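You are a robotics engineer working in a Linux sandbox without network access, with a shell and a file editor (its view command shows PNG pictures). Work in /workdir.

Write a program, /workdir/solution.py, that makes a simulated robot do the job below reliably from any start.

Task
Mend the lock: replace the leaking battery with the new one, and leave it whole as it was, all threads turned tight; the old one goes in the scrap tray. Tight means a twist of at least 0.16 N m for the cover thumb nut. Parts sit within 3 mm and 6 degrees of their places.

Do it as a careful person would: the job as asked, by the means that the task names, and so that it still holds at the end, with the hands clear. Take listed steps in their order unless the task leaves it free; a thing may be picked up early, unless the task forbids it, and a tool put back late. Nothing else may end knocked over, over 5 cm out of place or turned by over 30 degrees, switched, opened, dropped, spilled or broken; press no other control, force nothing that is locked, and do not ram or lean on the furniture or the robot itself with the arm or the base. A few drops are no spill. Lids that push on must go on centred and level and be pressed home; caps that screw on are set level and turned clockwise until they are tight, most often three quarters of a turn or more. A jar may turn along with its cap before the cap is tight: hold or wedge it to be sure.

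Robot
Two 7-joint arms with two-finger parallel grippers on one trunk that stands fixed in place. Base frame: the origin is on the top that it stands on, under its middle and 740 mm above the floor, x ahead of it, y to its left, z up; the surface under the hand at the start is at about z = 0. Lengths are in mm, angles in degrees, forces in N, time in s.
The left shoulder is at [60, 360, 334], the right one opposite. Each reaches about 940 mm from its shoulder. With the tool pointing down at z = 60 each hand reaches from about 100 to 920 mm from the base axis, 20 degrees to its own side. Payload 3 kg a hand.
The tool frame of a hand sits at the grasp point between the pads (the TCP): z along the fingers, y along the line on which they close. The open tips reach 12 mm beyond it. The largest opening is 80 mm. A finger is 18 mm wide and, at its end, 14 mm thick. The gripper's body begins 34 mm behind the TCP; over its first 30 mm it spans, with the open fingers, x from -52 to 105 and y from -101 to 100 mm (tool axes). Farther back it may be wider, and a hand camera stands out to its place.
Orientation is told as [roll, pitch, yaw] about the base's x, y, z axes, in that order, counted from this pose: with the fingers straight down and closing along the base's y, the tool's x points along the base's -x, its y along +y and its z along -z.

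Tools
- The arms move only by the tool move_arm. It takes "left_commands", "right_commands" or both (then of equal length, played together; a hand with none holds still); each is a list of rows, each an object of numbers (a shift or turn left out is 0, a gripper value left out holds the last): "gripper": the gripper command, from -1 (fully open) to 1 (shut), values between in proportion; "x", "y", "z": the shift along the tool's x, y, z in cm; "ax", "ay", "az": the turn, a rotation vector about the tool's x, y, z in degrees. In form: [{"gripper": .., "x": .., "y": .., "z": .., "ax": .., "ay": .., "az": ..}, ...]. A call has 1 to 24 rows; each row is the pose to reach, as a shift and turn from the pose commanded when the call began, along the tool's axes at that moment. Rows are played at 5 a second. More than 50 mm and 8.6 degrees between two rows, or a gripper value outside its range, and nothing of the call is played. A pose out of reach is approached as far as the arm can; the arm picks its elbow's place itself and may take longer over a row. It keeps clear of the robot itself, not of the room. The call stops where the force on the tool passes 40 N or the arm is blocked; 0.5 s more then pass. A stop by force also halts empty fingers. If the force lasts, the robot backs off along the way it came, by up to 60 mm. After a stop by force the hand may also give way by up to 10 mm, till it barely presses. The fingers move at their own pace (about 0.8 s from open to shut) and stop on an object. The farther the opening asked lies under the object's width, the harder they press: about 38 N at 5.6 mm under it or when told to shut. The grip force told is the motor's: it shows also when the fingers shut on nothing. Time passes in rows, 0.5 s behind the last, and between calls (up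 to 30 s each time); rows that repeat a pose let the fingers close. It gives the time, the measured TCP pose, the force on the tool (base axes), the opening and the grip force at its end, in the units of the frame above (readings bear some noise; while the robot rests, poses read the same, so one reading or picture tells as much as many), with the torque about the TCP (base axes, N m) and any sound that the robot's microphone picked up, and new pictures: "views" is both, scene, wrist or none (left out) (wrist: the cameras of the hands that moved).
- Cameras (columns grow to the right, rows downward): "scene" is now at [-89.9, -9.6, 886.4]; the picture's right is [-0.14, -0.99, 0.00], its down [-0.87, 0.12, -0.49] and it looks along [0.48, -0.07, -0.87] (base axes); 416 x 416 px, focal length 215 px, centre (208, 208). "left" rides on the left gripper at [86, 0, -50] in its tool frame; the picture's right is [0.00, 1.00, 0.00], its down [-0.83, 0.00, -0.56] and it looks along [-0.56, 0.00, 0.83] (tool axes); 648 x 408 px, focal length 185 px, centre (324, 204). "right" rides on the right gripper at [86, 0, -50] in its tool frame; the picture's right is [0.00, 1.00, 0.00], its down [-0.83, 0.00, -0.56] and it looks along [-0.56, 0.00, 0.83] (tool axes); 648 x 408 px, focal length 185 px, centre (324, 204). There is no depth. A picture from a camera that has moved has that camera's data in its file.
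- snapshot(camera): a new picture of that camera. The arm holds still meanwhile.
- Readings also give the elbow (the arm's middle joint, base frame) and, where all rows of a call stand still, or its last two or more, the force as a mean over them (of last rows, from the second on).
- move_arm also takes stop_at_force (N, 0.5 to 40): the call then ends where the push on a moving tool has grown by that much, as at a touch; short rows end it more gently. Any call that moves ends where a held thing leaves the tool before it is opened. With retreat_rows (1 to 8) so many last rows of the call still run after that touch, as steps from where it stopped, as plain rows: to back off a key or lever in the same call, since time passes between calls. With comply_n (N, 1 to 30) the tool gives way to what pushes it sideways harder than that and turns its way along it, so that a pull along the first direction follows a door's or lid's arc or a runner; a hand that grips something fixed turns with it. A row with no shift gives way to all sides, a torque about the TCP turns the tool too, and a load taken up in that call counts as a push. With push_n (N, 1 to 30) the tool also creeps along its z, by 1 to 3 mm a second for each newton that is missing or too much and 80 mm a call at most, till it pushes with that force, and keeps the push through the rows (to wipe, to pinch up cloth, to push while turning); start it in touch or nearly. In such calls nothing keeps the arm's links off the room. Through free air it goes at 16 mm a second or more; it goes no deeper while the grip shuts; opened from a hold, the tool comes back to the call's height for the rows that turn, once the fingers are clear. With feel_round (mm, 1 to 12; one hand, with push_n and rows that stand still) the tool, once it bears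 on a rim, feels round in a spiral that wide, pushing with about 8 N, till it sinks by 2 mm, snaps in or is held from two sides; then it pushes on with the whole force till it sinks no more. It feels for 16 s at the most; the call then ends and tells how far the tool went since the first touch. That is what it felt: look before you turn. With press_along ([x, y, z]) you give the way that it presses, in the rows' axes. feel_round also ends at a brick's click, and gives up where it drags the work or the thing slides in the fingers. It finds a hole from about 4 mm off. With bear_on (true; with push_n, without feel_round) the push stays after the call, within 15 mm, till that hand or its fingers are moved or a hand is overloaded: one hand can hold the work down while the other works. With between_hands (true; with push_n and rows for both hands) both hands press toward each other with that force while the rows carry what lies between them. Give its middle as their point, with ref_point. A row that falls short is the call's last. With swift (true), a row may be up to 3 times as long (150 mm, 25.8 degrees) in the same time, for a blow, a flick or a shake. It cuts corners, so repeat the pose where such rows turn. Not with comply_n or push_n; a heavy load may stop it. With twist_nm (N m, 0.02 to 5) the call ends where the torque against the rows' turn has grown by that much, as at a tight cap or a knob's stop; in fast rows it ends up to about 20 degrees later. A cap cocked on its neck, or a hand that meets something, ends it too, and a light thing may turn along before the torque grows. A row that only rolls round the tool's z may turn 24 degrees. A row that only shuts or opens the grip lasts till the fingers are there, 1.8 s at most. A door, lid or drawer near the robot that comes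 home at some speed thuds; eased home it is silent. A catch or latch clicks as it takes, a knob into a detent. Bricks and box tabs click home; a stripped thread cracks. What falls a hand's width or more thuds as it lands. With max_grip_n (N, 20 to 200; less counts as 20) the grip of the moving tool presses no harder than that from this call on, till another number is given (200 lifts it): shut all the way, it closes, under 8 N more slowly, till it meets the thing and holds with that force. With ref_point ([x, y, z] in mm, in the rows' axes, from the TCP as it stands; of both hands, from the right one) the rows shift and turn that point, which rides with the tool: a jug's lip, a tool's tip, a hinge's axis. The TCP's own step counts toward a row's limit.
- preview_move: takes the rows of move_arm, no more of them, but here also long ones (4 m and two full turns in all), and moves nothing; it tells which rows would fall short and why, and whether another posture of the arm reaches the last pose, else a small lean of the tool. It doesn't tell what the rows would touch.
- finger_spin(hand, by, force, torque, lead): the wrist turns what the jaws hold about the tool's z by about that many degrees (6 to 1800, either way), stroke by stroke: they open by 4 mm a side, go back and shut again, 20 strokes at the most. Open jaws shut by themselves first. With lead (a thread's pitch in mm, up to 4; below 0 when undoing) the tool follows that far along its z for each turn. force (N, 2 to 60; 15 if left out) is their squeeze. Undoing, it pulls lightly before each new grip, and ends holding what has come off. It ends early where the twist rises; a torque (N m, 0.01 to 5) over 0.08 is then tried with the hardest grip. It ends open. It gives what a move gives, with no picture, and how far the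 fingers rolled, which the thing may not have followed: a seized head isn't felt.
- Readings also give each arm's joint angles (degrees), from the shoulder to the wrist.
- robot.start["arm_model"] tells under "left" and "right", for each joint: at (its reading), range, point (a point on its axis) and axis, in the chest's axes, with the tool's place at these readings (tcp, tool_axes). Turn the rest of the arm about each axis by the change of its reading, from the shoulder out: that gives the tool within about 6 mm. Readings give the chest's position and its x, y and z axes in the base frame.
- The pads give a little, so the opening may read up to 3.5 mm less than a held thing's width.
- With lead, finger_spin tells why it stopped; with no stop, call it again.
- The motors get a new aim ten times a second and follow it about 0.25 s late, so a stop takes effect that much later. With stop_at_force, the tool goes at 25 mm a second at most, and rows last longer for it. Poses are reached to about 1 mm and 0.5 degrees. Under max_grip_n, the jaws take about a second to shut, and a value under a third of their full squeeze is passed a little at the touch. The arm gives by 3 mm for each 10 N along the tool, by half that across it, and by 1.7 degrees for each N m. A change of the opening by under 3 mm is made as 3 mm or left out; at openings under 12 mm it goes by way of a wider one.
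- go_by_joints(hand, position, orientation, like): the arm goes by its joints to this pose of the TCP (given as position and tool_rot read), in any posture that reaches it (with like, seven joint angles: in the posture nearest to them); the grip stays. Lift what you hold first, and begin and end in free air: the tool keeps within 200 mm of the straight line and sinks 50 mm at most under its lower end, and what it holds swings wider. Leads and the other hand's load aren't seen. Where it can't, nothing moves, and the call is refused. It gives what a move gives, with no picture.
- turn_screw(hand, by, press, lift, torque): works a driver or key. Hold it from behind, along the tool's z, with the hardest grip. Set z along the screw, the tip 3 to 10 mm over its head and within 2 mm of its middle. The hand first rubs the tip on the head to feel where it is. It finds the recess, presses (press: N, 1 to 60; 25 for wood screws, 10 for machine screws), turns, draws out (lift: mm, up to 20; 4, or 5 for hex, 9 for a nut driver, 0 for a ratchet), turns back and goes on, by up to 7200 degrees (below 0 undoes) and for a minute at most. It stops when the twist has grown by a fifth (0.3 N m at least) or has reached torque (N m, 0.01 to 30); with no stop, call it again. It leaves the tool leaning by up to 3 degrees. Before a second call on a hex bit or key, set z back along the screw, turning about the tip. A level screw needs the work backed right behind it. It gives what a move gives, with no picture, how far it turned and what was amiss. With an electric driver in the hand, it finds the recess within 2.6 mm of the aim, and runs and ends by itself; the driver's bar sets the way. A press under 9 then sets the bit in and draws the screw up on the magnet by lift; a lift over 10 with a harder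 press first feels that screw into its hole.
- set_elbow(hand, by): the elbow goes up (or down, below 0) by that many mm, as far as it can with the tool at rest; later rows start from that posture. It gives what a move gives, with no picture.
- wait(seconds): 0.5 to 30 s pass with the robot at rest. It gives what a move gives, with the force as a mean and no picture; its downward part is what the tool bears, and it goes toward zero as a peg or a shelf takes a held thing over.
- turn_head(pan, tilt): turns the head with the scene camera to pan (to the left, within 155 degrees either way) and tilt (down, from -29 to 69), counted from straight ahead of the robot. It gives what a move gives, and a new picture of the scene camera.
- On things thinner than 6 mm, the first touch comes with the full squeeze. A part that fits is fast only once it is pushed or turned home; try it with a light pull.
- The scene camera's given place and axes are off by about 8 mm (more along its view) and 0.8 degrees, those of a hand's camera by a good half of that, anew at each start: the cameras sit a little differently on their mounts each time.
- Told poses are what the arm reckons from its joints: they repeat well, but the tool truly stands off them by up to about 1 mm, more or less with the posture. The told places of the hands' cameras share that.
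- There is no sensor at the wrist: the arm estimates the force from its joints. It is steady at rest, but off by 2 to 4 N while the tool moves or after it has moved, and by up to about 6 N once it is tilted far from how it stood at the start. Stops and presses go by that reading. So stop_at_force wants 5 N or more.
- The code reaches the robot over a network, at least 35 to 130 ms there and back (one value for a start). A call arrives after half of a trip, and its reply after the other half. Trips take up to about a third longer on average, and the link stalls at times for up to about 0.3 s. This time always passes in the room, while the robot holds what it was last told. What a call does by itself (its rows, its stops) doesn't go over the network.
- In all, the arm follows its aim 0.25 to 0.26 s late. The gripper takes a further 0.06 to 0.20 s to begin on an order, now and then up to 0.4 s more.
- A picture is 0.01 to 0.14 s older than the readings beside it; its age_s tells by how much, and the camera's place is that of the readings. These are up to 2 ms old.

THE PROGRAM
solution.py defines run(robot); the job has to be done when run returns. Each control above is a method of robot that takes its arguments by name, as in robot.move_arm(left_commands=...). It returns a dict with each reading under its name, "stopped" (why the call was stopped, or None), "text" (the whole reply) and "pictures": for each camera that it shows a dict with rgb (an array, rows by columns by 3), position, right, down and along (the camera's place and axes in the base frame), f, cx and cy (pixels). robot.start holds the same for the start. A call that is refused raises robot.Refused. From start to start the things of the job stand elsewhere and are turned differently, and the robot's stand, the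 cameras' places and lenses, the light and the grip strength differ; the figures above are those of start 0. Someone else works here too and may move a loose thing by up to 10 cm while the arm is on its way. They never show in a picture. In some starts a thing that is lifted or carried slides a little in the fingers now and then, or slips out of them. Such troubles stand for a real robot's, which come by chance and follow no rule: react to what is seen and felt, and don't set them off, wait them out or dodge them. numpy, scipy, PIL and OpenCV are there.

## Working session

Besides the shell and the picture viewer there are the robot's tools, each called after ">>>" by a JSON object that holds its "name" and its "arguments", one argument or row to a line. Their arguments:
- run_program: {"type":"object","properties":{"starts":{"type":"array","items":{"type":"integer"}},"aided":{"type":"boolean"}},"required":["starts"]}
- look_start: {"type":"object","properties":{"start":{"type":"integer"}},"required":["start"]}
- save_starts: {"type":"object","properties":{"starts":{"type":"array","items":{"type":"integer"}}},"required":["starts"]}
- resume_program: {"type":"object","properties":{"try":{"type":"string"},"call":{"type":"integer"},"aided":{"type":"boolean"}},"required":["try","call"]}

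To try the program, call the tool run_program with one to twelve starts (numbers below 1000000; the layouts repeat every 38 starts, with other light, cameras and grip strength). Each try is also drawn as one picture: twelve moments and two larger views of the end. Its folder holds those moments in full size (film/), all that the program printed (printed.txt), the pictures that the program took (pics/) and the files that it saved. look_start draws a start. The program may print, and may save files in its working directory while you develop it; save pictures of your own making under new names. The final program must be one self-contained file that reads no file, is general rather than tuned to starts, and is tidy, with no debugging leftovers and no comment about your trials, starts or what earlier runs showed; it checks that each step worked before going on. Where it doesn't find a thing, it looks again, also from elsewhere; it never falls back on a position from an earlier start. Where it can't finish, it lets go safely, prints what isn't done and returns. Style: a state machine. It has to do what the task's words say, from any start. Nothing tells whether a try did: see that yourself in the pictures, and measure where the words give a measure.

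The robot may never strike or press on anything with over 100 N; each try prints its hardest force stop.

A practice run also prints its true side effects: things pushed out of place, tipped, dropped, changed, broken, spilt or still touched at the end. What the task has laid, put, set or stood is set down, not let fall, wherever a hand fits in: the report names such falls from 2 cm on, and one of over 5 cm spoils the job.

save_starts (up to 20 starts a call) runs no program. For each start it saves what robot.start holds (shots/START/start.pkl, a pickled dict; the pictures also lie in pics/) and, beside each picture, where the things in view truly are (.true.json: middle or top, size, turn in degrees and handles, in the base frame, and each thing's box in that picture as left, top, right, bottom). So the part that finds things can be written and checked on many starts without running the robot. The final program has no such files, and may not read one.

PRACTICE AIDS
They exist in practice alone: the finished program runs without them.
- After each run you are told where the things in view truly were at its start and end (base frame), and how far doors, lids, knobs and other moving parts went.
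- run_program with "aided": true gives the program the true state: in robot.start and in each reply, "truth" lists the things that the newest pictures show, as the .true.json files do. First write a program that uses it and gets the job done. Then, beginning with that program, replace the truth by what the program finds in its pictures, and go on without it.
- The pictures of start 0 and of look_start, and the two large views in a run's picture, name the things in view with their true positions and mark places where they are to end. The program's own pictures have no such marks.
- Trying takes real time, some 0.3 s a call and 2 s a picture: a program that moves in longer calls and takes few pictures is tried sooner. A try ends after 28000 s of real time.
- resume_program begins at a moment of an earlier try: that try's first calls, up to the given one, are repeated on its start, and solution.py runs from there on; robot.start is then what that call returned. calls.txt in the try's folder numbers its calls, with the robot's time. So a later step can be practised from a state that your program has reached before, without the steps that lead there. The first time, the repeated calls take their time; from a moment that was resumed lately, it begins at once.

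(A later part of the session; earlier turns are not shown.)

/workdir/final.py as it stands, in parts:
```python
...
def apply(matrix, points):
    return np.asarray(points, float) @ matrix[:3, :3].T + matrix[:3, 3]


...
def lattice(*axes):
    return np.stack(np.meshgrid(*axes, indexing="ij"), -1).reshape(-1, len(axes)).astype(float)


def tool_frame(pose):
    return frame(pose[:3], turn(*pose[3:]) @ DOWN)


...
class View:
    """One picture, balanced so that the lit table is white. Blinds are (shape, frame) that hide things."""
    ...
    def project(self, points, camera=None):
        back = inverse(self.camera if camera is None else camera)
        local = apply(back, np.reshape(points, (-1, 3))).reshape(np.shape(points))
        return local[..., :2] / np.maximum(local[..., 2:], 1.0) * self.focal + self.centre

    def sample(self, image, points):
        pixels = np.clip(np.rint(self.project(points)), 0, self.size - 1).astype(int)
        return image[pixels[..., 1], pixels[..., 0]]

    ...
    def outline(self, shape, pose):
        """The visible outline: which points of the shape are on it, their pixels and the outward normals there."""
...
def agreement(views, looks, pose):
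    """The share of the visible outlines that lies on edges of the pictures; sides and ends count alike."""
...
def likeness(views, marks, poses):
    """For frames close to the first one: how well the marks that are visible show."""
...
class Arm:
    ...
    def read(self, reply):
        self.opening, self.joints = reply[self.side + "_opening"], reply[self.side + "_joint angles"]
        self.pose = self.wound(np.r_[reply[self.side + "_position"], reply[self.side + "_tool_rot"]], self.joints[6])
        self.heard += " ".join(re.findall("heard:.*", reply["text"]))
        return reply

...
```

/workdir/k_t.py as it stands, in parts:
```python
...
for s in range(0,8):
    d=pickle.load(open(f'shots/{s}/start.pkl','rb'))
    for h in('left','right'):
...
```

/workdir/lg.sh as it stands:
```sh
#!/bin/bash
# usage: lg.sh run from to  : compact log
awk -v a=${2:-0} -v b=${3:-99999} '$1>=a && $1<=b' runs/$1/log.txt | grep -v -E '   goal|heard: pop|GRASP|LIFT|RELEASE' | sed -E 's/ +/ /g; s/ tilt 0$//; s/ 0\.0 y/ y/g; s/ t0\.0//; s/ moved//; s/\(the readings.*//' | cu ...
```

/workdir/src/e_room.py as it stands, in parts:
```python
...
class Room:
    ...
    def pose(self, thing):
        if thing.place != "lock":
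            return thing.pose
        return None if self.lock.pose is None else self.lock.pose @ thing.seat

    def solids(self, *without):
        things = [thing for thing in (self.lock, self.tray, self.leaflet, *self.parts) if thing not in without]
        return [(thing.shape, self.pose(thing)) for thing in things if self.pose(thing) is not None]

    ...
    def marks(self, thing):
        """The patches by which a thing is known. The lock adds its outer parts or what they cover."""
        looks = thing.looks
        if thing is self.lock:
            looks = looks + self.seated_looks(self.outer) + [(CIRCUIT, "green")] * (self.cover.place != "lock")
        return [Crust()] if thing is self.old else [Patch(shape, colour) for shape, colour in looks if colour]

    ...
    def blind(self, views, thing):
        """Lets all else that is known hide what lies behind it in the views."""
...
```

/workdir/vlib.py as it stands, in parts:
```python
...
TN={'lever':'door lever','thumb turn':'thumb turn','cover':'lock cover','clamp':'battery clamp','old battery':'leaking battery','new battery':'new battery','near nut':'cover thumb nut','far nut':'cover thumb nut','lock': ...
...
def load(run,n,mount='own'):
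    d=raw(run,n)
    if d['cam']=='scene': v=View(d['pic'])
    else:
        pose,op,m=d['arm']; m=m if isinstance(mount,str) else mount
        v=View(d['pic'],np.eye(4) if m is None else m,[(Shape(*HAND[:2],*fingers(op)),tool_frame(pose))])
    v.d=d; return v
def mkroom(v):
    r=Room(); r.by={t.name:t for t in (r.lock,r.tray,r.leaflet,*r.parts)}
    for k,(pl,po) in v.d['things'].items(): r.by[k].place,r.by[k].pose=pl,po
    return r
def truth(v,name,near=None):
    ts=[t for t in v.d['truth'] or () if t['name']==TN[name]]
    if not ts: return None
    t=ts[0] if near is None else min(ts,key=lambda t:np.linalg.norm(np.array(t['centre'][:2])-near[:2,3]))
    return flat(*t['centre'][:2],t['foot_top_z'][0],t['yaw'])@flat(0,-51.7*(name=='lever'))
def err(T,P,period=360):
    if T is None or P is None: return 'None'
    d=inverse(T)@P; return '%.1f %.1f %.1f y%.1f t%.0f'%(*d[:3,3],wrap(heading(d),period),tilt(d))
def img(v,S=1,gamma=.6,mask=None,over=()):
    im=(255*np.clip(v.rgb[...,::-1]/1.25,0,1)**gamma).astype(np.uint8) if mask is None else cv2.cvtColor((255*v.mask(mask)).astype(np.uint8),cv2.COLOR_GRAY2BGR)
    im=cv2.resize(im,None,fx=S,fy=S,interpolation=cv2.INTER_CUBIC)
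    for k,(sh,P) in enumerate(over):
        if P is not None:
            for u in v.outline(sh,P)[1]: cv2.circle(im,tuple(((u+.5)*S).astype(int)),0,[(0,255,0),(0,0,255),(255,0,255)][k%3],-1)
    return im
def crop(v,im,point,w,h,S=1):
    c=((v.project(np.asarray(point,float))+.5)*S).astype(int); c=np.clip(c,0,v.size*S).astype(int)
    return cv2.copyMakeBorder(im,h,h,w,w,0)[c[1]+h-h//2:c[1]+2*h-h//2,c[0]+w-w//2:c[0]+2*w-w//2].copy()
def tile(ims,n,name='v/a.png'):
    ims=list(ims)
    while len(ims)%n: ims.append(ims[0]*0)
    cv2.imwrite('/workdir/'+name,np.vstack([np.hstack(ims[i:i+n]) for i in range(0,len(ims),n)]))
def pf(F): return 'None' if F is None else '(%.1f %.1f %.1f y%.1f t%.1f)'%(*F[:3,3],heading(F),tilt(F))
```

```bash
cd /workdir && cat > /tmp/a.py <<'E'
exec(open('/workdir/vlib.py').read())
for n in (24,28,33,36,39,40,43,44):
    v=load('021_start30',n); r=mkroom(v)
    print(n,[(k,pf(t.pose),err(truth(v,k,t.pose),t.pose)) for k,t in r.by.items() if k in ('lever','thumb turn','far nut','near nut') and t.place=='table'])
E
python3 /tmp/a.py; ./lg.sh 021_start30 160 400 | head -60;  ./lg.sh 021_start30 640 980 | head -70
```

```text
24 [('lever', '(546.0 389.9 0.0 y-50.7 t0.0)', '1.2 0.5 0.0 y0.3 t0')]
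28 [('lever', '(545.9 390.2 0.0 y-50.0 t0.0)', '0.9 0.6 0.0 y1.0 t0'), ('thumb turn', '(589.6 300.4 0.0 y68.0 t0.0)', '-0.3 -0.8 0.0 y0.0 t0')]
33 [('lever', '(545.9 390.2 0.0 y-50.0 t0.0)', '0.9 0.6 0.0 y1.0 t0'), ('thumb turn', '(589.4 301.1 0.0 y68.2 t0.0)', 'None'), ('far nut', '(574.0 210.8 0.0 y8.2 t0.0)', '-206.4 302.0 -73.0 y100.2 t0')]
36 [('lever', '(545.9 390.2 0.0 y-50.0 t0.0)', '0.9 0.6 0.0 y1.0 t0'), ('thumb turn', '(589.4 301.1 0.0 y68.2 t0.0)', '0.3 -0.3 0.0 y0.2 t0'), ('far nut', '(574.0 210.8 0.0 y8.2 t0.0)', '235.7 59.6 0.0 y102.2 t0'), ('near nut', '(530.3 450.2 0.0 y-51.3 t0.0)', '-0.2 -0.7 0.0 y42.7 t0')]
39 [('lever', '(545.9 390.2 0.0 y-50.0 t0.0)', '32.2 40.9 0.0 y1.0 t0'), ('thumb turn', '(589.4 301.1 0.0 y68.2 t0.0)', '0.3 -0.3 0.0 y0.2 t0'), ('far nut', '(574.0 210.8 0.0 y8.2 t0.0)', '0.2 0.7 0.0 y-9.8 t0'), ('near nut', '(531.1 450.4 0.0 y-51.3 t0.0)', '-0.4 0.1 0.0 y42.7 t0')]
40 [('lever', '(545.9 390.2 0.0 y-50.0 t0.0)', '32.2 40.9 0.0 y1.0 t0'), ('thumb turn', '(589.4 301.1 0.0 y68.2 t0.0)', '0.3 -0.3 0.0 y0.2 t0'), ('far nut', '(574.0 210.8 0.0 y8.2 t0.0)', '0.2 0.7 0.0 y-9.8 t0'), ('near nut', '(531.1 450.4 0.0 y-51.3 t0.0)', '-0.4 0.1 0.0 y42.7 t0')]
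43 [('lever', '(545.9 390.2 0.0 y-50.0 t0.0)', '66.2 24.5 0.0 y-1.0 t0'), ('thumb turn', '(589.4 301.1 0.0 y68.2 t0.0)', '0.3 -0.3 0.0 y0.2 t0'), ('far nut', '(574.0 210.8 0.0 y8.2 t0.0)', '0.2 0.7 0.0 y-9.8 t0'), ('near nut', '(531.1 450.4 0.0 y-51.3 t0.0)', '-0.4 0.1 0.0 y42.7 t0')]
44 [('lever', '(545.9 390.2 0.0 y-50.0 t0.0)', '66.2 24.5 0.0 y-1.0 t0'), ('thumb turn', '(589.4 301.1 0.0 y68.2 t0.0)', '0.3 -0.3 0.0 y0.2 t0'), ('far nut', '(574.0 210.8 0.0 y8.2 t0.0)', '0.2 0.7 0.0 y-9.8 t0'), ('near nut', '(531.1 450.4 0.0 y-51.3 t0.0)', '-0.4 0.1 0.0 y42.7 t0')]
 161.5 #115 refit p20 new battery 0.92 (1.5 -0.3 y0.1) ERR -0.2 0.9 y0.1
 172.4 #120 REACH lever l
 181.9 #127 refit p21 lock 0.80 (0.1 -0.2 y-0.0) ERR -0.8 -0.3 y0.8
 181.9 #127 refit p21 lever 0.76 (0.4 0.2 y0.4) ERR 0.4 0.0 -0.0 y1.1
 187.4 #131 held p22 0.93 d -0.0 0.1 a0.2 op 22.7 ERR 0.4 -0.3 0.9 y0.7
 189.4 #132 LAY lever l
 199.6 #139 held p23 0.87 d -0.0 0.4 a0.4 op 22.7 ERR -0.3 0.4 0.1 y0.3
 203.8 #141 touch z26.5
 206.3 #144 refit p24 lever 0.83 (-0.3 0.1 y0.7) ERR 0.9 0.6 y1.0
 206.3 #144 REACH thumb turn l
 210.9 #148 refit p25 lock 0.76 (-0.1 -0.4 y-0.1) ERR -1.0 -0.7 y0.7
 210.9 #148 refit p25 thumb turn 0.99 (-0.0 0.5 y-0.5) ERR -1.0 0.2 -0.0 y0.1
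 218.5 #154 held p26 0.95 d -0.0 0.5 a-0.0 op 12.6 ERR -0.2 -1.0 0.1 y0.6
 220.1 #155 LAY thumb turn l
 228.8 #160 held p27 0.97 d 0.0 0.9 a0.0 op 12.6 ERR -0.8 -0.4 -0.3 y-0.0
 232.0 #162 touch z14.4
 234.6 #165 refit p28 thumb turn 0.95 (0.6 0.5 y0.2) ERR 0.3 -0.3 y0.2
 234.6 #165 REACH far nut l
 239.7 #169 refit p29 lock 0.83 (0.3 0.6 y-0.4) ERR -0.7 -0.1 y0.3
 239.7 #169 refit p29 far nut 0.91 (0.3 0.2 y0.0) ERR -0.5 -0.5 -0.0 y0.3
 244.9 #172 UNSCREW far nut l
 244.9 #174 range 225
 309.5 #189 held p30 0.88 d -0.0 1.3 a0.0 op 23.8 ERR 1.0 0.1 0.2 y-9.6
 310.7 #190 LAY far nut l
 320.3 #195 held p31 0.88 d 0.0 0.4 a-0.0 op 23.8 ERR 0.3 -0.8 0.6 y-9.8
 323.4 #197 touch z14.3
 326.1 #200 refit p32 far nut 0.97 (-0.5 1.0 y0.0) ERR 0.2 0.7 y-9.8
 326.1 #200 REACH near nut l
 330.4 #204 refit p33 lock 0.89 (0.8 0.9 y0.5) ERR 0.1 0.7 y0.8
 330.4 #204 refit p33 near nut 0.97 (-0.6 0.3 y0.0) ERR -0.4 0.5 -0.0 y0.8
 335.5 #207 UNSCREW near nut l
 335.5 #209 range 225
 651.2 #420 recog p70 3 near nut (529.9 450.4 0.2 y36.7 t3.9) 0.54 4.6s
 651.2 #420 settle near nut table ERR -0.3 -1.1 y-4.4
 651.2 #420 REACH near nut l
 659.8 #423 refit p71 near nut 0.03 (0.8 1.2 y-0.0) ERR -0.5 0.4 y-4.4
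 659.8 #423 TROUBLE the near nut is not where it should be
 659.8 #423 RECOVER near nut l
 663.6 #426 FIND lock l
 678.4 #437 recog p74 3 lock (261.9 -99.8 y-91.0) 0.92 3.6s
 678.4 #437 settle lock table ERR -1.2 -0.1 y-0.0
 678.4 #437 FIND near nut l
 693.8 #447 recog p77 3 near nut (529.7 451.2 0.1 y19.1 t8.0) 0.56 4.3s
 693.8 #447 settle near nut loose ERR -1.1 -1.4 0.1 y-22.4
 693.8 #447 REACH near nut l
 693.8 #448 grip [ 0. 0. 14. -0. 0. 45.]
 702.7 #450 refit p78 near nut 0.00 (0.8 -0.0 0.1 y0.0) ERR 32.4 242.3 0.1 y0.6
 702.7 #450 TROUBLE the near nut is not where it should be
 702.7 #450 RECOVER near nut l
 706.4 #453 FIND lock l
 719.0 #463 recog p81 3 lock (262.0 -99.8 y-91.0) 0.92 4.5s
 719.0 #463 settle lock table ERR -1.2 -0.1 y-0.0
 719.0 #463 FIND near nut l
 735.5 #473 recog p84 3 near nut (529.6 450.7 0.4 y-2.9 t4.8) 0.54 4.5s
 735.5 #473 settle near nut table ERR -0.6 -1.4 y0.9
 747.8 #475 REACH near nut l
 751.4 #479 refit p85 near nut 0.01 (0.2 2.3 y-0.0) ERR -0.5 0.9 y0.9
 751.4 #479 TROUBLE the near nut is not where it should be
 751.4 #479 RECOVER near nut l
 755.1 #482 FIND lock l
 771.7 #495 recog p88 3 lock (261.9 -100.0 y-91.0) 0.89 3.4s
 771.7 #495 settle lock table ERR -1.0 -0.1 y-0.0
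 771.7 #495 FIND near nut l
 788.7 #507 recog p91 3 near nut (530.5 450.9 -0.2 y-95.9 t3.0) 0.58 3.7s
 788.7 #507 settle near nut table ERR -0.9 -0.6 y-1.9
 788.7 #507 REACH near nut l
 796.3 #510 refit p92 near nut 0.09 (0.2 1.0 y-0.0) ERR -0.7 0.4 y-1.9
 796.3 #510 TROUBLE the near nut is not where it should be
 796.3 #510 RECOVER near nut l
 800.0 #513 FIND lock l
 816.6 #526 recog p95 3 lock (261.9 -99.8 y-91.0) 0.92 4.4s
 816.6 #526 settle lock table ERR -1.2 -0.1 y-0.0
 816.6 #526 FIND near nut l
 834.6 #538 recog p98 3 near nut (529.7 450.9 0.2 y-95.0 t4.5) 0.57 3.7s
 834.6 #538 settle near nut table ERR -0.8 -1.3 y-1.0
 834.6 #538 REACH near nut l
 842.0 #541 refit p99 near nut 0.08 (0.2 1.3 y0.0) ERR -0.6 -0.1 y-1.0
 842.0 #541 TROUBLE the near nut is not where it should be
 842.0 #541 RECOVER near nut l
 846.0 #544 FIND lock l
 862.5 #557 recog p102 3 lock (261.8 -99.9 y-91.0) 0.92 2.7s
 862.5 #557 settle lock table ERR -1.1 -0.2 y-0.0
 862.5 #557 FIND near nut l
 878.8 #569 recog p105 3 near nut (529.8 450.8 0.2 y-96.1 t4.6) 0.55 3.3s
 878.8 #569 settle near nut table ERR -0.7 -1.3 y-2.1
 878.8 #569 REACH near nut l
 885.9 #572 refit p106 near nut 0.10 (0.3 1.5 y-0.0) ERR -0.4 0.3 y-2.1
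 885.9 #572 TROUBLE the near nut is not where it should be
 885.9 #572 RECOVER near nut l
 889.6 #575 FIND lock l
 906.2 #588 recog p109 3 lock (261.9 -99.8 y-91.0) 0.91 3.8s
 906.2 #588 settle lock table ERR -1.2 -0.1 y-0.0
 906.2 #588 FIND near nut l
 923.5 #600 recog p112 3 near nut (529.5 450.6 0.4 y-95.8 t4.0) 0.57 3.3s
 923.5 #600 settle near nut table ERR -0.5 -1.5 y-1.8
 923.5 #600 REACH near nut l
 930.5 #603 refit p113 near nut 0.09 (-0.0 1.6 y0.0) ERR -0.5 0.1 y-1.8
 930.5 #603 TROUBLE the near nut is not where it should be
 930.5 #603 RECOVER near nut l
 934.2 #606 FIND lock l
 949.0 #617 recog p116 3 lock (262.1 -99.8 y-91.0) 0.93 4.1s
 949.0 #617 settle lock table ERR -1.2 0.0 y-0.0
```

```bash
cd /workdir && ls runs | tr '\n' ' '; echo; for r in runs/*; do [ -f $r/log.txt ] && grep -H -B3 -A7 -E "left the tool|slipped" $r/log.txt | grep -E "left the tool|LIFT|LAY|SEAT|DISC|settle|recog" | sed -E 's/runs.//; s/.log.txt//; s/ +/ /g' | cut -c1-190; done
```

```text
002_start1 004_start0 005_start0 006_start0 007_start0 008_start0 009_start0 010_start0 011_start0 011_start3 011_start4 011_start6 012_start13 012_start14 012_start16 012_start17 012_start2 012_start20 012_start24 012_start26 012_start36 012_start6 012_start7 012_start9 013_start0 014_start0 015_start0 015_start4 015_start6 016_start0 017_start0 018_start0 018_start14 018_start7 019_start0 019_start12 019_start14 019_start15 019_start24 019_start31 019_start36 019_start7 020_start36 021_start13 021_start14 021_start19 021_start22 021_start24 021_start30 021_start7 021_start9 
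018_start7- 359.4 #178 LIFT cover l
018_start7- 361.1 #180 LAY cover l
018_start7: 365.0 #184 ! move_arm stopped in row 11 (left hand): the held thing left the tool; the commanded pose is now the measured one
018_start7- 381.3 #196 recog p28 3 cover (287.8 41.6 16.6 y-75.9 t17.4) 0.94 9.3s
018_start7- 381.3 #196 settle cover loose ERR -1.5 4.4 16.6 y-0.9 tilt 17
018_start7- 824.0 #472 LIFT old battery r
018_start7- 825.3 #474 LAY old battery r
018_start7: 828.5 #477 ! move_arm stopped in row 10 (right hand): the held thing left the tool; the commanded pose is now the measured one
018_start7- 856.9 #497 recog p94 3 old battery (305.5 -211.2 0.8 y165.3 t4.4) 0.95 6.4s
018_start7- 856.9 #497 settle old battery table ERR 377.1 39.6 -3.0 y85.3 tilt 18
019_start14- 277.9 #139 LIFT near nut l
019_start14- 281.2 #143 LAY near nut l
019_start14: 286.2 #146 ! move_arm stopped in row 18 (left hand): the held thing left the tool; the commanded pose is now the measured one
019_start14- 305.1 #160 recog p24 3 lock (285.8 6.6 0.0 y-107.1 t0.0) 0.88 3.9s
019_start14- 305.1 #160 settle lock table ERR 0.4 -0.1 0.0 y-0.1 tilt 0
019_start14- 320.5 #170 recog p27 3 near nut (498.7 303.1 0.3 y0.2 t4.4) 0.99 3.9s
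019_start14- 320.5 #170 settle near nut table ERR -0.1 0.7 0.0 y2.2 tilt 0
019_start15- 463.9 #328 LIFT new battery l
019_start15- 465.5 #330 LAY new battery l
019_start15: 467.6 #333 ! move_arm stopped in row 4 (left hand): the held thing left the tool; the commanded pose is now the measured one
019_start15- 483.9 #346 recog p49 3 lock (210.0 -92.6 0.0 y-88.6 t0.0) 0.85 4.7s
019_start15- 483.9 #346 settle lock table ERR -0.4 0.0 0.0 y0.4 tilt 0
019_start15- 509.0 #361 recog p52 3 new battery (239.8 -365.3 0.4 y56.8 t4.3) 0.89 8.4s
019_start15- 509.0 #361 settle new battery table ERR 0.5 0.5 0.0 y-0.2 tilt 0
019_start15- 636.1 #449 LIFT cover l
019_start15- 637.7 #451 SEAT cover l
019_start15: 639.6 #454 ! move_arm stopped in row 5 (left hand): the held thing left the tool; the commanded pose is now the measured one
019_start15- 655.2 #467 recog p69 3 lock (210.2 -92.5 0.0 y-88.6 t0.0) 0.86 3.8s
019_start15- 655.2 #467 settle lock table ERR -0.5 0.2 0.0 y0.4 tilt 0
019_start15- 669.8 #477 recog p72 3 cover (356.1 -89.9 0.1 y-87.1 t0.3) 0.81 10.9s
019_start15- 669.8 #477 settle cover table ERR -0.2 -0.9 0.0 y-0.1 tilt 0
019_start24-1170.2 #733 LIFT cover l
019_start24-1171.9 #735 SEAT cover l
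019_start24:1174.4 #738 ! move_arm stopped in row 8 (left hand): the held thing left the tool; the commanded pose is now the measured one
021_start13- 133.9 #85 LAY new battery l
021_start13: 140.2 #88 ! move_arm the left forearm leant on something, up to 30 N | heard: pop | stopped in row 16 (left hand): the held thing left the tool; the commanded pose is now the me
021_start13- 530.1 #306 LIFT new battery l
021_start13- 533.4 #310 SEAT new battery l
021_start13: 535.3 #313 ! move_arm stopped in row 7 (left hand): the held thing left the tool; the commanded pose is now the measured one
021_start13- 549.4 #326 recog p54 3 lock (200.8 -57.6 0.0 y-45.2 t0.0) 0.92 4.5s
021_start13- 549.4 #326 settle lock table ERR 0.3 -0.6 0.0 y-0.2 tilt 0
021_start13- 564.1 #336 recog p57 3 new battery (361.0 -60.3 -0.4 y-13.8 t6.3) 0.91 7.2s
021_start13- 564.1 #336 settle new battery loose ERR 0.1 -0.3 -0.4 y0.2 tilt 0
021_start24- 144.8 #97 LAY lever l
021_start24: 148.3 #100 ! move_arm stopped in row 6 (left hand): the held thing left the tool; the commanded pose is now the measured one
021_start24- 176.4 #120 recog p24 3 lock (137.9 -56.6 0.0 y-98.9 t0.0) 0.84 8.0s
021_start24- 176.4 #120 settle lock table ERR -0.2 -1.2 0.0 y0.1 tilt 0
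021_start24- 194.3 #130 recog p27 3 lever None False 9.3s
021_start9- 838.1 #506 LIFT thumb turn l
021_start9- 839.5 #508 SEAT thumb turn l
021_start9: 841.4 #511 ! move_arm stopped in row 6 (left hand): the held thing left the tool; the commanded pose is now the measured one
021_start9- 859.0 #525 recog p73 3 lock (340.7 -98.8 0.0 y-66.9 t0.0) 0.93 5.6s
021_start9- 859.0 #525 settle lock table ERR -0.3 -0.2 0.0 y0.1 tilt 0
021_start9- 876.3 #535 recog p76 3 thumb turn (451.1 398.1 -2.6 y22.3 t6.4) 0.71 3.9s
021_start9- 876.3 #535 settle thumb turn loose ERR 3.0 -0.2 -2.6 y0.3 tilt 90
```

```bash
cd /workdir && ./lg.sh 021_start9 835 960 | head -24; cat > /tmp/a.py <<'E'
exec(open('/workdir/vlib.py').read())
ims=[]
for run,name,ns in (('021_start9','thumb turn',(74,75,76,77,81,82,83,84)),('021_start24','lever',(25,26,27,28))):
  for n in ns:
    v=load(run,n); T=truth(v,name)
    if T is None: continue
    t=[t for t in v.d['truth'] if t['name']==TN[name]][0]
    if n in (74,25): print(t)
    S=4 if name!='lever' else 2
    ims.append(crop(v,img(v,S),t['centre'],300,260,S))
tile(ims,4)
E
python3 /tmp/a.py
```

```text
 838.1 #507 held p70 0.81 d -0.0 0.9 a-0.0 op 12.6 ERR 0.4 -0.1 y-0.2
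 839.5 #508 SEAT thumb turn l
 841.4 #511 ! move_arm stopped in row 6 (left hand): the held thing left the tool; the commanded pose is now the measured one
 841.4 #511 TROUBLE it slipped out of the fingers
 841.4 #511 RECOVER thumb turn l
 846.3 #515 FIND lock l
 859.0 #525 recog p73 3 lock (340.7 -98.8 y-66.9) 0.93 5.6s
 859.0 #525 settle lock table ERR -0.3 -0.2 y0.1
 859.0 #525 FIND thumb turn l
 876.3 #535 recog p76 3 thumb turn (451.1 398.1 -2.6 y22.3 t6.4) 0.71 3.9s
 876.3 #535 settle thumb turn loose ERR 3.0 -0.2 -2.6 y0.3 tilt 90
 876.3 #535 REACH thumb turn l
 876.3 #536 grip [ 0. 0. 15. 5.4 0. -90. ]
 883.8 #538 refit p77 thumb turn 0.45 (-2.5 -1.7 -0.3 y-1.2 t0.1) ERR 5.5 1.4 -2.6 y-0.9 tilt 90
 888.8 #542 held p78 0.25 d -0.0 3.7 a-0.0 op 21.4 ERR -0.5 1.2 -1.6 y13.4 tilt 90
 888.8 #542 TROUBLE it is not between the fingers as it should be
 888.8 #542 RECOVER thumb turn l
 892.7 #545 FIND lock l
 905.8 #555 recog p81 3 lock (340.7 -98.9 y-66.9) 0.92 7.1s
 905.8 #555 settle lock table ERR -0.2 -0.2 y0.1
 905.8 #555 FIND thumb turn l
 924.9 #565 recog p84 3 thumb turn (444.1 394.7 -2.9 y24.2 t13.6) 0.64 4.8s
 924.9 #565 settle thumb turn loose ERR -3.2 -0.2 -2.9 y3.2 tilt 90
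 937.0 #568 REACH thumb turn l
{'name': 'thumb turn', 'centre': [454.0, 399.0, 7.0], 'size': [13.0, 32.0, 22.0], 'yaw': -158.0, 'tilt': 90, 'foot_top_z': [0.0, 13.0]}
{'name': 'door lever', 'centre': [238.0, -48.0, 11.0], 'size': [23.0, 126.0, 42.0], 'yaw': -104.0, 'tilt': 90, 'foot_top_z': [-1.0, 23.0]}
```

View /workdir/v/a.png

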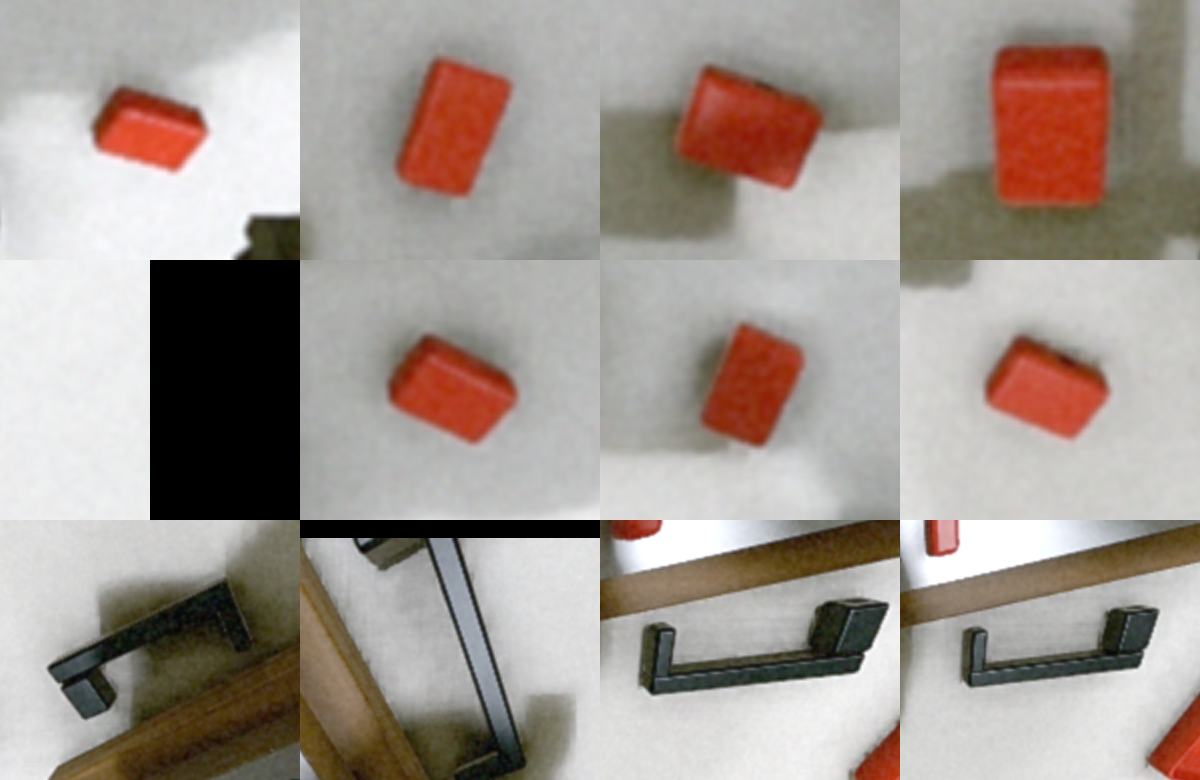

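```bash
cd /workdir && cat > /tmp/a.py <<'E'
import pickle,glob,os,numpy as np
TN={'lever':'door lever','thumb turn':'thumb turn','cover':'lock cover','clamp':'battery clamp','old battery':'leaking battery','new battery':'new battery','lock':'door lock','scrap tray':'scrap tray','leaflet':'leaflet','far nut':'cover thumb nut','near nut':'cover thumb nut'}
for r in sorted(glob.glob('runs/01[89]_*')+glob.glob('runs/021_*')):
    out=[]; seen=set(); last={}
    for f in sorted(glob.glob(r+'/p*.pkl')):
        d=pickle.load(open(f,'rb'))
        for k,(pl,po) in d['things'].items():
            if pl in('hand','lock') or 'nut' in k: last.pop(k,None); continue
            ts=[t for t in d['truth'] or () if t['name']==TN[k]]
            if not ts: continue
            c=np.array(ts[0]['centre']); n=int(f[-7:-4])
            if k in last and np.linalg.norm(c-last[k][0])>12: out.append('%s %.0fmm y%+.0f p%d-%d (part %s)'%(k,np.linalg.norm(c-last[k][0]),ts[0]['yaw']-last[k][2],last[k][1],n,d['part']))
            last[k]=(c,n,ts[0]['yaw'])
        for k in ('far nut','near nut'):
            pl,po=d['things'][k]
            if pl=='astray' and (k not in seen): seen.add(k); out.append('%s astray p%s'%(k,f[-7:-4]))
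    print(r[5:],len(glob.glob(r+'/p*.pkl')),out[:7])
E
python3 /tmp/a.py; ./lg.sh 021_start14 0 2000 | grep -B3 -A6 -E "held p(51|59)"
```

```text
018_start0 68 []
018_start14 119 ['cover 52mm y+0 p61-62 (part old battery)']
018_start7 97 ['scrap tray 12mm y+0 p29-30 (part cover)', 'new battery 178mm y+3 p91-92 (part old battery)', 'new battery 420mm y-267 p96-97 (part old battery)']
019_start0 73 []
019_start12 85 []
019_start14 52 ['near nut astray p022']
019_start15 92 []
019_start24 149 ['cover 76mm y+0 p61-62 (part new battery)']
019_start31 73 []
019_start36 77 []
019_start7 61 []
021_start13 89 ['lock 72mm y+47 p15-16 (part new battery)', 'new battery 377mm y+62 p15-16 (part new battery)', 'new battery 73mm y+12 p51-52 (part new battery)']
021_start14 93 []
021_start19 88 ['cover 12mm y+0 p44-45 (part clamp)', 'cover 56mm y+0 p45-46 (part old battery)']
021_start22 22 []
021_start24 72 []
021_start30 120 ['lever 51mm y+0 p36-37 (part cover)', 'lever 38mm y+2 p42-43 (part clamp)', 'near nut astray p065']
021_start7 79 []
021_start9 136 ['thumb turn 60mm y-190 p70-71 (part thumb turn)']
 497.0 #281 refit p49 new battery 1.00 (-0.3 0.8 y-0.1) ERR 1.3 0.6 -0.0 y0.2
 497.0 #281 REACH clamp l
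 501.3 #285 refit p50 clamp 1.00 (-0.5 -0.2 y0.2) ERR 0.4 0.2 y0.7
 506.8 #289 held p51 0.00 d -0.0 -0.0 a0.0 op 49.0 ERR 0.8 0.3 y0.8
 506.8 #289 TROUBLE it is not between the fingers as it should be
 506.8 #289 RECOVER clamp l
 510.8 #292 FIND lock l
 523.6 #302 recog p54 3 lock (285.3 6.7 y-106.8) 0.94 4.5s
 523.6 #302 settle lock table ERR 0.2 0.3 y0.2
 534.6 #305 FIND clamp l
--
 545.1 #314 REACH clamp l
 545.1 #315 grip [ 0.5 0.1 15.4 -0.1 15. -0.8]
 552.8 #317 refit p58 clamp 0.94 (-1.3 0.3 0.4 y3.2 t1.1) ERR 1.1 0.8 1.3 y2.5
 558.3 #321 held p59 0.00 d 0.0 0.0 a-0.0 op 49.0 ERR 0.5 0.9 1.5 y0.8
 558.3 #321 TROUBLE it is not between the fingers as it should be
 558.3 #321 RECOVER clamp l
 562.4 #324 FIND lock l
 577.1 #336 recog p62 3 lock (285.2 6.7 y-106.8) 0.94 4.6s
 577.1 #336 settle lock table ERR 0.3 0.3 y0.2
 577.1 #336 FIND clamp l
```

```bash
cd /workdir && cat > /tmp/a.py <<'E'
exec(open('/workdir/vlib.py').read())
ims=[]
for n in (50,51,59,63):
    v=load('021_start14',n); r=mkroom(v); p=r.by['clamp']
    P=tool_frame(v.d['arm'][0])@v.d['held'] if n in (51,59) else p.pose
    r.blind([v],p); print(n,agreement([v],p.looks,P),likeness([v],r.marks(p),P[None]),len(v.outline(p.shape,P)[1]), v.sample(v.hue,apply(P,[[0,0,10]])),v.sample(v.saturation,apply(P,[[0,0,10]])),v.sample(v.value,apply(P,[[0,0,10]])))
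    ims.append(img(v,over=[(p.shape,P)]+r.solids(p)))
tile(ims,2)
E
python3 /tmp/a.py
```

```text
50 1.0 [0.98878733] 69 [31.457731] [0.9545736] [0.86628896]
51 0.0 [0.] 0 [198.67876] [0.41197354] [0.10152183]
59 0.0 [0.] 0 [181.75] [0.52812177] [0.06114423]
63 0.6650810619240644 [0.88637589] 72 [30.592928] [0.9252642] [0.8749016]
```

View /workdir/v/a.png

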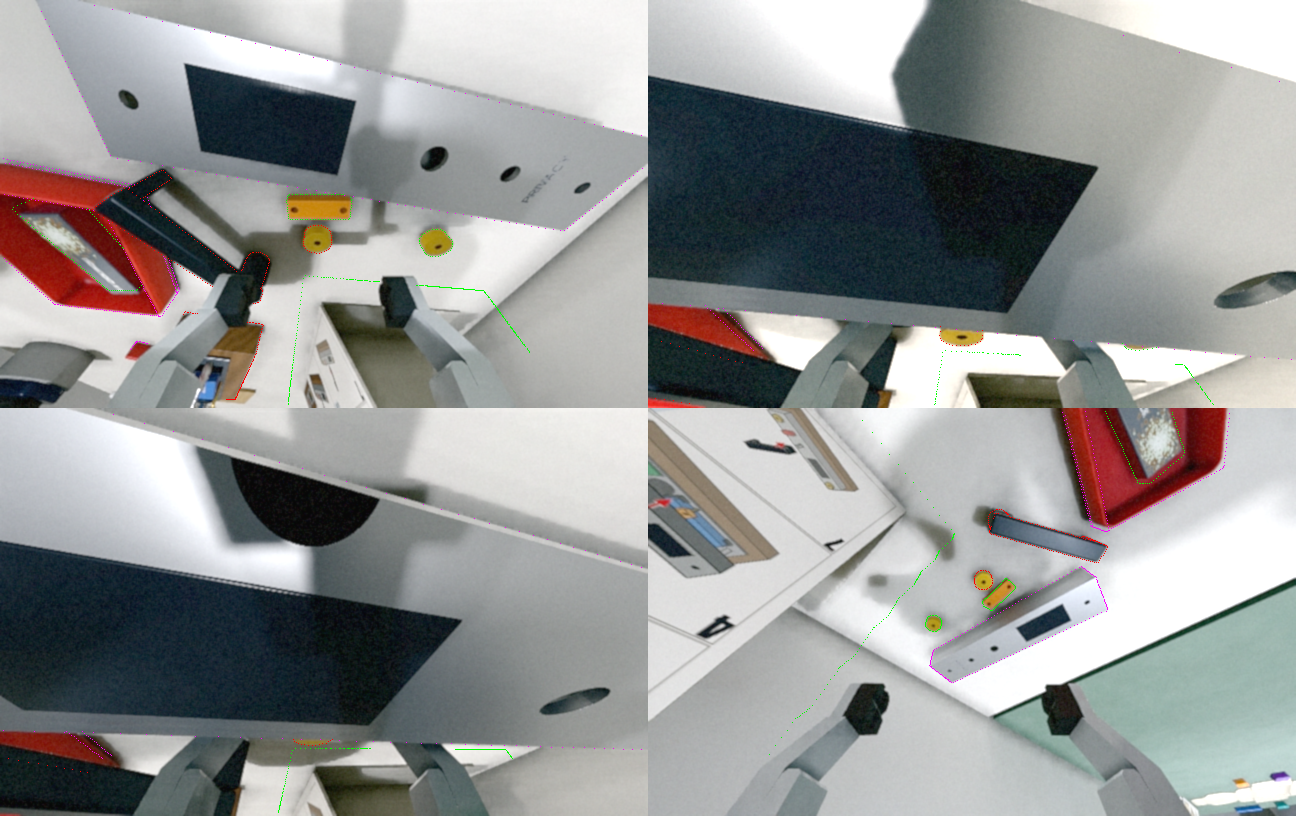

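```bash
cd /workdir && cat > /tmp/a.py <<'E'
exec(open('/workdir/vlib.py').read())
ims=[]
for run,name,n,off,S in (('021_start24','lever',27,None,4),('021_start24','lever',28,None,4),('021_start14','lever',50,(0,0,15),5),('021_start30','lever',22,(0,0,15),3),('021_start30','lever',43,(0,0,15),3),('021_start30','far nut',43,(0,0,7),5),('021_start30','far nut',31,(0,0,7),5),('021_start30','thumb turn',43,(0,0,7),5)):
    v=load(run,n); r=mkroom(v)
    t=[t for t in v.d['truth'] if t['name']==TN[name]][0]
    c=t['centre'] if off is None else apply(truth(v,name,r.pose(r.by[name])),off)
    if off is None: c=np.array(c)+45*np.array([np.cos(np.radians(t['yaw']-90)),np.sin(np.radians(t['yaw']-90)),0])
    ims.append(crop(v,img(v,S,gamma=.4),c,320,320,S))
tile(ims,4)
E
python3 /tmp/a.py; cat src/x_e1.py; cat pr.sh
```

```text
exec(open('/workdir/src/x_layouts.py').read()) if False else None
def run(robot):
    R=Arm(robot,'right'); L=Arm(robot,'left')
    for arm in (L,R):
        arm.follow(np.r_[arm.aim[:2], max(arm.aim[2], 380), arm.aim[3:]], 45.0, 80); arm.posture(arm.PARKED)
    log=open('log.txt','w')
    def sh(a,tag,extra=''):
        r=robot.wait(seconds=0.5); a.read(r); s=a.side
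        print('%5.1f'%r['t'],tag,s[0],np.round(a.pose).astype(int).tolist(),'j',np.round(r[s+'_joint angles']).astype(int).tolist(),'el',np.round(r[s+'_elbow']).astype(int).tolist(),extra,file=log,flush=True)
    def mv(a,p,tag):
        p=np.array(p,float)
        e=a.follow(a.sweep(p,12)[1:],40.0); sh(a,tag,str(e)[:90] if e else '')
    def up(a,by=400):
        try:
            r=robot.set_elbow(hand=a.side,by=by); a.read(r); a.aim=a.pose; sh(a,' elbow',[l for l in r['text'].split('\n') if not l.startswith(('left_','right_','chest','head','t:','stops'))][:2])
        except robot.Refused as e: print('refused',e,file=log)
    for like in ([5,-10,0,138,0,53,0],[-25,-15,35,138,10,53,0]):
      for x,y,yaw in ((296,-342,46),(246,-502,-33),(240,-405,39)):
        R.posture(((480,300,330),like)); sh(R,'ready')
        az=np.arctan2(y+360,x-60)
        mv(R,[60+380*np.cos(az),-360+380*np.sin(az),200,0,0,yaw],'entry')
        mv(R,[x,y,110,0,0,yaw],'hover'); mv(R,[x,y,50,0,0,yaw],'low'); up(R)
        mv(R,[60+380*np.cos(az),-360+380*np.sin(az),80,0,0,yaw],'out'); up(R)
        mv(R,[330,-100,200,0,0,yaw+30],'mid'); up(R); mv(R,[480,-300,330,0,0,0],'back')
    R.posture(R.PARKED); L.posture(L.READY); sh(L,'ready')
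    for p in ([285,8,200,0,0,-107],[285,-100,150,0,0,-190],[140,-56,150,0,0,-100],[500,300,100,0,0,-100],[300,230,100,0,0,-100],[200,-200,100,0,0,-20],[500,400,100,0,0,60]):
        mv(L,p,'go'); up(L)
#!/bin/bash
d=${1:-$(ls -d runs/*|tail -1)}
sed "s/[a-z]* joints allow a turn about the tool.s z of: \[[^]]*\]//; s/| stops so far: [0-9]*, the hardest at [0-9]* N//" $d/printed.txt | cut -c1-${2:-260}
```

View /workdir/v/a.png

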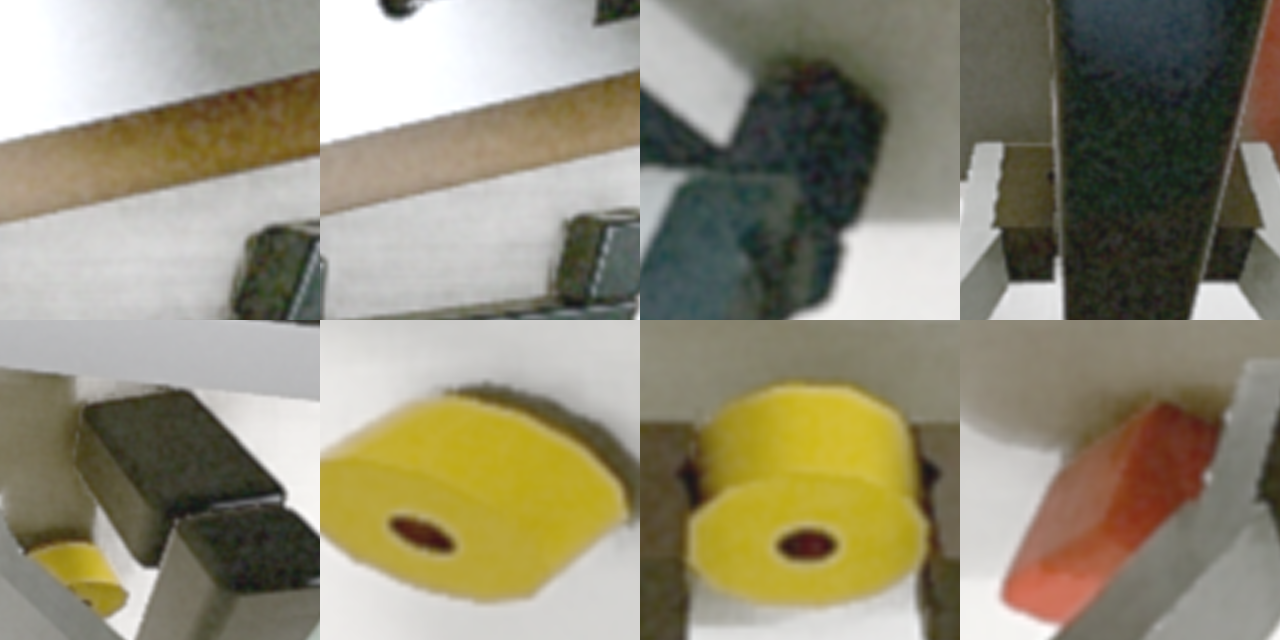

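```bash
cd /workdir && W=170 ./lg.sh 021_start22 40 200 | head -32; grep -n "body" runs/021_start22/full.txt | head -5 | cut -c1-520; cat src/x_layouts.py | cut -c1-2600
```

```text
 43.6 #31 recog p7 3 scrap tray (256.1 292.3 y112.0) 0.94 2.9s
 43.6 #31 settle scrap tray table ERR 0.7 -0.2 y-0.0
 53.8 #35 FIND lock r
 65.6 #45 calib p10 3 (258.6 -3.1 y-112.4) ERR 0.8 0.9 y-0.4 tilt 0 mount [ 2.8 1.7 -4.5] 4.1s
 65.6 #45 settle lock table ERR 0.8 0.9 y-0.4
 65.6 #45 FIND new battery r
 81.7 #56 recog p13 3 new battery (234.1 -318.8 5.0 y70.7 t25.7) 0.85 6.9s
 81.7 #56 settle new battery loose ERR -0.3 -4.4 6.0 y-0.3 tilt 22
 95.9 #60 REACH new battery l
 95.9 #67 grip [ -0. 0. 16. -24.3 -8.5 161.8]
 105.8 #73 refit p14 new battery 0.95 (-0.3 0.1 y0.7 t0.3) ERR -0.7 -4.3 6.0 y0.4 tilt 22
 111.1 #77 held p15 0.33 d -3.4 -3.0 a4.8 op 29.4 ERR 4.4 0.1 4.2 y-1.0 tilt 50
 111.1 #77 TROUBLE it is not between the fingers as it should be
 111.1 #77 RECOVER new battery l
 115.5 #80 FIND lock l
 129.3 #92 recog p18 3 lock (258.8 -1.8 y-111.7) 0.88 9.0s
 129.3 #92 settle lock table ERR -0.4 0.6 y0.3
 149.9 #98 FIND new battery r
 160.1 #108 recog p21 3 new battery (227.1 -319.8 3.8 y57.9 t18.4) 0.85 6.4s
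 160.1 #108 settle new battery loose ERR 0.5 -2.2 4.8 y-0.1 tilt 19
 177.4 #113 REACH new battery l
 177.4 #114 grip [ 0. 0. 16. -18.3 0. 180. ]
 184.8 #118 refit p22 new battery 0.94 (-0.9 -0.4 -0.1 y0.8 t0.3) ERR -0.4 -2.7 4.8 y0.8 tilt 19
 186.3 #119 ! move_arm left hand out of reach, approached as far as the arm can: row 3 (row 3: the arm would meet the robot's body; short by 8.0 mm and 0.0 degrees)
 187.1 #120 ! move_arm left hand out of reach, approached as far as the arm can: row 1 (row 1: the arm would meet the robot's body; short by 5.0 mm and 0.0 degrees)
 187.1 #120 TROUBLE the left arm stopped: out of reach
 187.1 #120 RECOVER new battery l
 190.1 #123 ! move_arm left hand out of reach, approached as far as the arm can: row 2 (row 2: the arm would meet the robot's body; short by 21.0 mm and 0.0 degrees)
 190.1 #123 TROUBLE the left arm stopped: out of reach
 190.1 #123 RECOVER new battery l
 192.9 #126 ! move_arm left hand out of reach, approached as far as the arm can: row 1 (row 1: the arm would meet the robot's body; short by 7.0 mm and 0.0 degrees)
 192.9 #126 TROUBLE the left arm stopped: out of reach
61:61 95.9 preview_move {} 8 [None, None, None, None, None, None] left hand would fall short: row 7, 8 (row 7: the arm would meet the robot's body; short by 29.0 mm and 0.0 degrees; no clear posture reaches the last pose from here; it does with the tool turned by [-7.0, 14.0, 0.0] degrees about the base axes)
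119:119 186.3 move_arm {} 3 [[224.3, -319.4, 64.0], [0.1, 0.5, -121.6], [1.0, -1.7, 2.2], 54.9, 0.1, [55.0, 50.6, 26.0, 88.4, -27.8, 47.9, -29.8]] left hand out of reach, approached as far as the arm can: row 3 (row 3: the arm would meet the robot's body; short by 8.0 mm and 0.0 degrees)
120:120 187.1 move_arm {} 2 [[224.3, -319.4, 64.2], [0.1, 0.5, -121.6], [1.1, -1.7, 2.3], 54.9, 0.0, [55.0, 50.6, 26.1, 88.4, -27.8, 47.9, -29.8]] left hand out of reach, approached as far as the arm can: row 1 (row 1: the arm would meet the robot's body; short by 5.0 mm and 0.0 degrees)
123:123 190.1 move_arm {} 5 [[224.1, -319.3, 68.6], [0.1, 0.5, -121.1], [0.1, -1.3, 1.1], 65.1, 0.1, [55.0, 50.1, 26.1, 88.6, -27.6, 48.1, -29.4]] left hand out of reach, approached as far as the arm can: row 2 (row 2: the arm would meet the robot's body; short by 21.0 mm and 0.0 degrees)
126:126 192.9 move_arm {} 5 [[224.1, -319.3, 68.5], [0.1, 0.5, -121.1], [0.1, -1.3, 1.0], 75.0, 0.2, [55.0, 50.1, 26.1, 88.5, -27.6, 48.1, -29.4]] left hand out of reach, approached as far as the arm can: row 1 (row 1: the arm would meet the robot's body; short by 7.0 mm and 0.0 degrees)
LAY=[((356.0, -110.0, -103.0), (264.0, -368.0, -15.0), (338.0, 192.0, -77.0)), ((353.0, -73.0, -90.0), (296.0, -363.0, -56.0), (298.0, 197.0, -62.0)), ((266.0, -70.0, -134.0), (263.0, -371.0, 29.0), (268.0, 229.0, -74.0)), ((271.0, -90.0, -140.0), (322.0, -431.0, 97.0), (340.0, 191.0, -67.0)), ((296.0, -113.0, -92.0), (267.0, -433.0, 4.0), (307.0, 170.0, -98.0)), ((248.0, -140.0, -98.0), (293.0, -424.0, 111.0), (319.0, 145.0, -59.0)), ((289.0, -100.0, -39.0), (314.0, -455.0, 155.0), (310.0, 178.0, -117.0)), ((172.0, -108.0, -101.0), (259.0, -384.0, 164.0), (329.0, 209.0, -101.0)), ((206.0, -90.0, -118.0), (316.0, -383.0, 167.0), (306.0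, 178.0, -68.0)), ((342.0, -101.0, -67.0), (258.0, -439.0, -98.0), (263.0, 176.0, -68.0)), ((257.0, -106.0, -126.0), (234.0, -412.0, 6.0), (320.0, 186.0, -58.0)), ((241.0, -53.0, -132.0), (275.0, -409.0, 173.0), (260.0, 208.0, -85.0)), ((210.0, -120.0, -118.0), (229.0, -364.0, 67.0), (243.0, 160.0, -120.0)), ((178.0, -126.0, -92.0), (303.0, -433.0, -87.0), (278.0, 193.0, -118.0)), ((285.0, 8.0, -107.0), (296.0, -342.0, -134.0), (255.0, 303.0, -100.0)), ((211.0, -94.0, -89.0), (241.0, -368.0, 86.0), (322.0, 203.0, -90.0)), ((140.0, -92.0, -99.0), (242.0, -405.0, 39.0), (334.0, 83.0, -103.0)), ((206.0, -102.0, -57.0), (315.0, -344.0, -67.0), (297.0, 187.0, -96.0)), ((378.0, -133.0, -82.0), (242.0, -459.0, 151.0), (273.0, 151.0, -58.0)), ((205.0, -121.0, -100.0), (276.0, -413.0, 47.0), (306.0, 173.0, -78.0)), ((388.0, -124.0, -103.0), (273.0, -380.0, -74.0), (265.0, 146.0, -71.0)), ((266.0, -117.0, -112.0), (312.0, -358.0, -180.0), (229.0, 170.0, -62.0)), ((258.0, -2.0, -112.0), (230.0, -317.0, 71.0), (256.0, 293.0, -68.0)), ((255.0, -131.0, -97.0), (325.0, -346.0, -145.0), (273.0, 134.0, -109.0)), ((139.0, -57.0, -99.0), (251.0, -297.0, -5.0), (345.0, 111.0, 145.0)), ((198.0, -105.0, -114.0), (298.0, -386.0, 90.0), (348.0, 188.0, -73.0)), ((179.0, -120.0, -99.0), (312.0, -425.0, 160.0), (347.0, 164.0, -127.0)), ((270.0, -102.0, -57.0), (302.0, -347.0, 44.0), (345.0, 207.0, -69.0)), ((242.0, -94.0, -94.0), (261.0, -431.0, 164.0), (237.0, 177.0, -109.0)), ((294.0, -61.0, -112.0), (287.0, -290.0, 87.0), (264.0, 210.0, -78.0)), ((262.0, -101.0, -92.0), (249.0, -414.0, -162.0), (348.0, 186.0, -58.0)), ((228.0, -105.0, -51.0), (251.0, -456.0, -31.0), (345.0, 171.0, -119.0)), ((232.0, -104.0, -54.0), (315.0, -356.0, 171.0), (249.0, 151.0, -98.0)), ((282.0, -101.0, -129.0), (304.0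, -443.0, -174.0), (267.0, 154.0, -105.0)), ((290.0, -121.0, -125.0), (276.0, -367.0, 1.0), (315.0, 160.0, -68.0)), ((273.0, -104.0, -92.0), (339.0, -428.0,
```

```bash
cd /workdir && cat > /tmp/a.py <<'E'
exec(open('/workdir/vlib.py').read())
ims=[]
for s in range(0,38,2):
    st=pickle.load(open(f'shots/{s}/start.pkl','rb')); v=View(st['pictures']['scene'])
    g=lattice(np.arange(900,-100,-5),np.arange(800,-800,-5),[0]); px=v.project(g).astype(np.float32).reshape(200,320,2)
    im=cv2.remap(img(v),px,None,cv2.INTER_LINEAR)
    cv2.rectangle(im,((800-470)//5,(900-640)//5),((800+450)//5,(900-80)//5),(0,0,255)); cv2.putText(im,str(s),(2,12),0,.5,(0,0,255))
    ims.append(im)
tile(ims,4)
E
python3 /tmp/a.py
```

```text
(no output)
```

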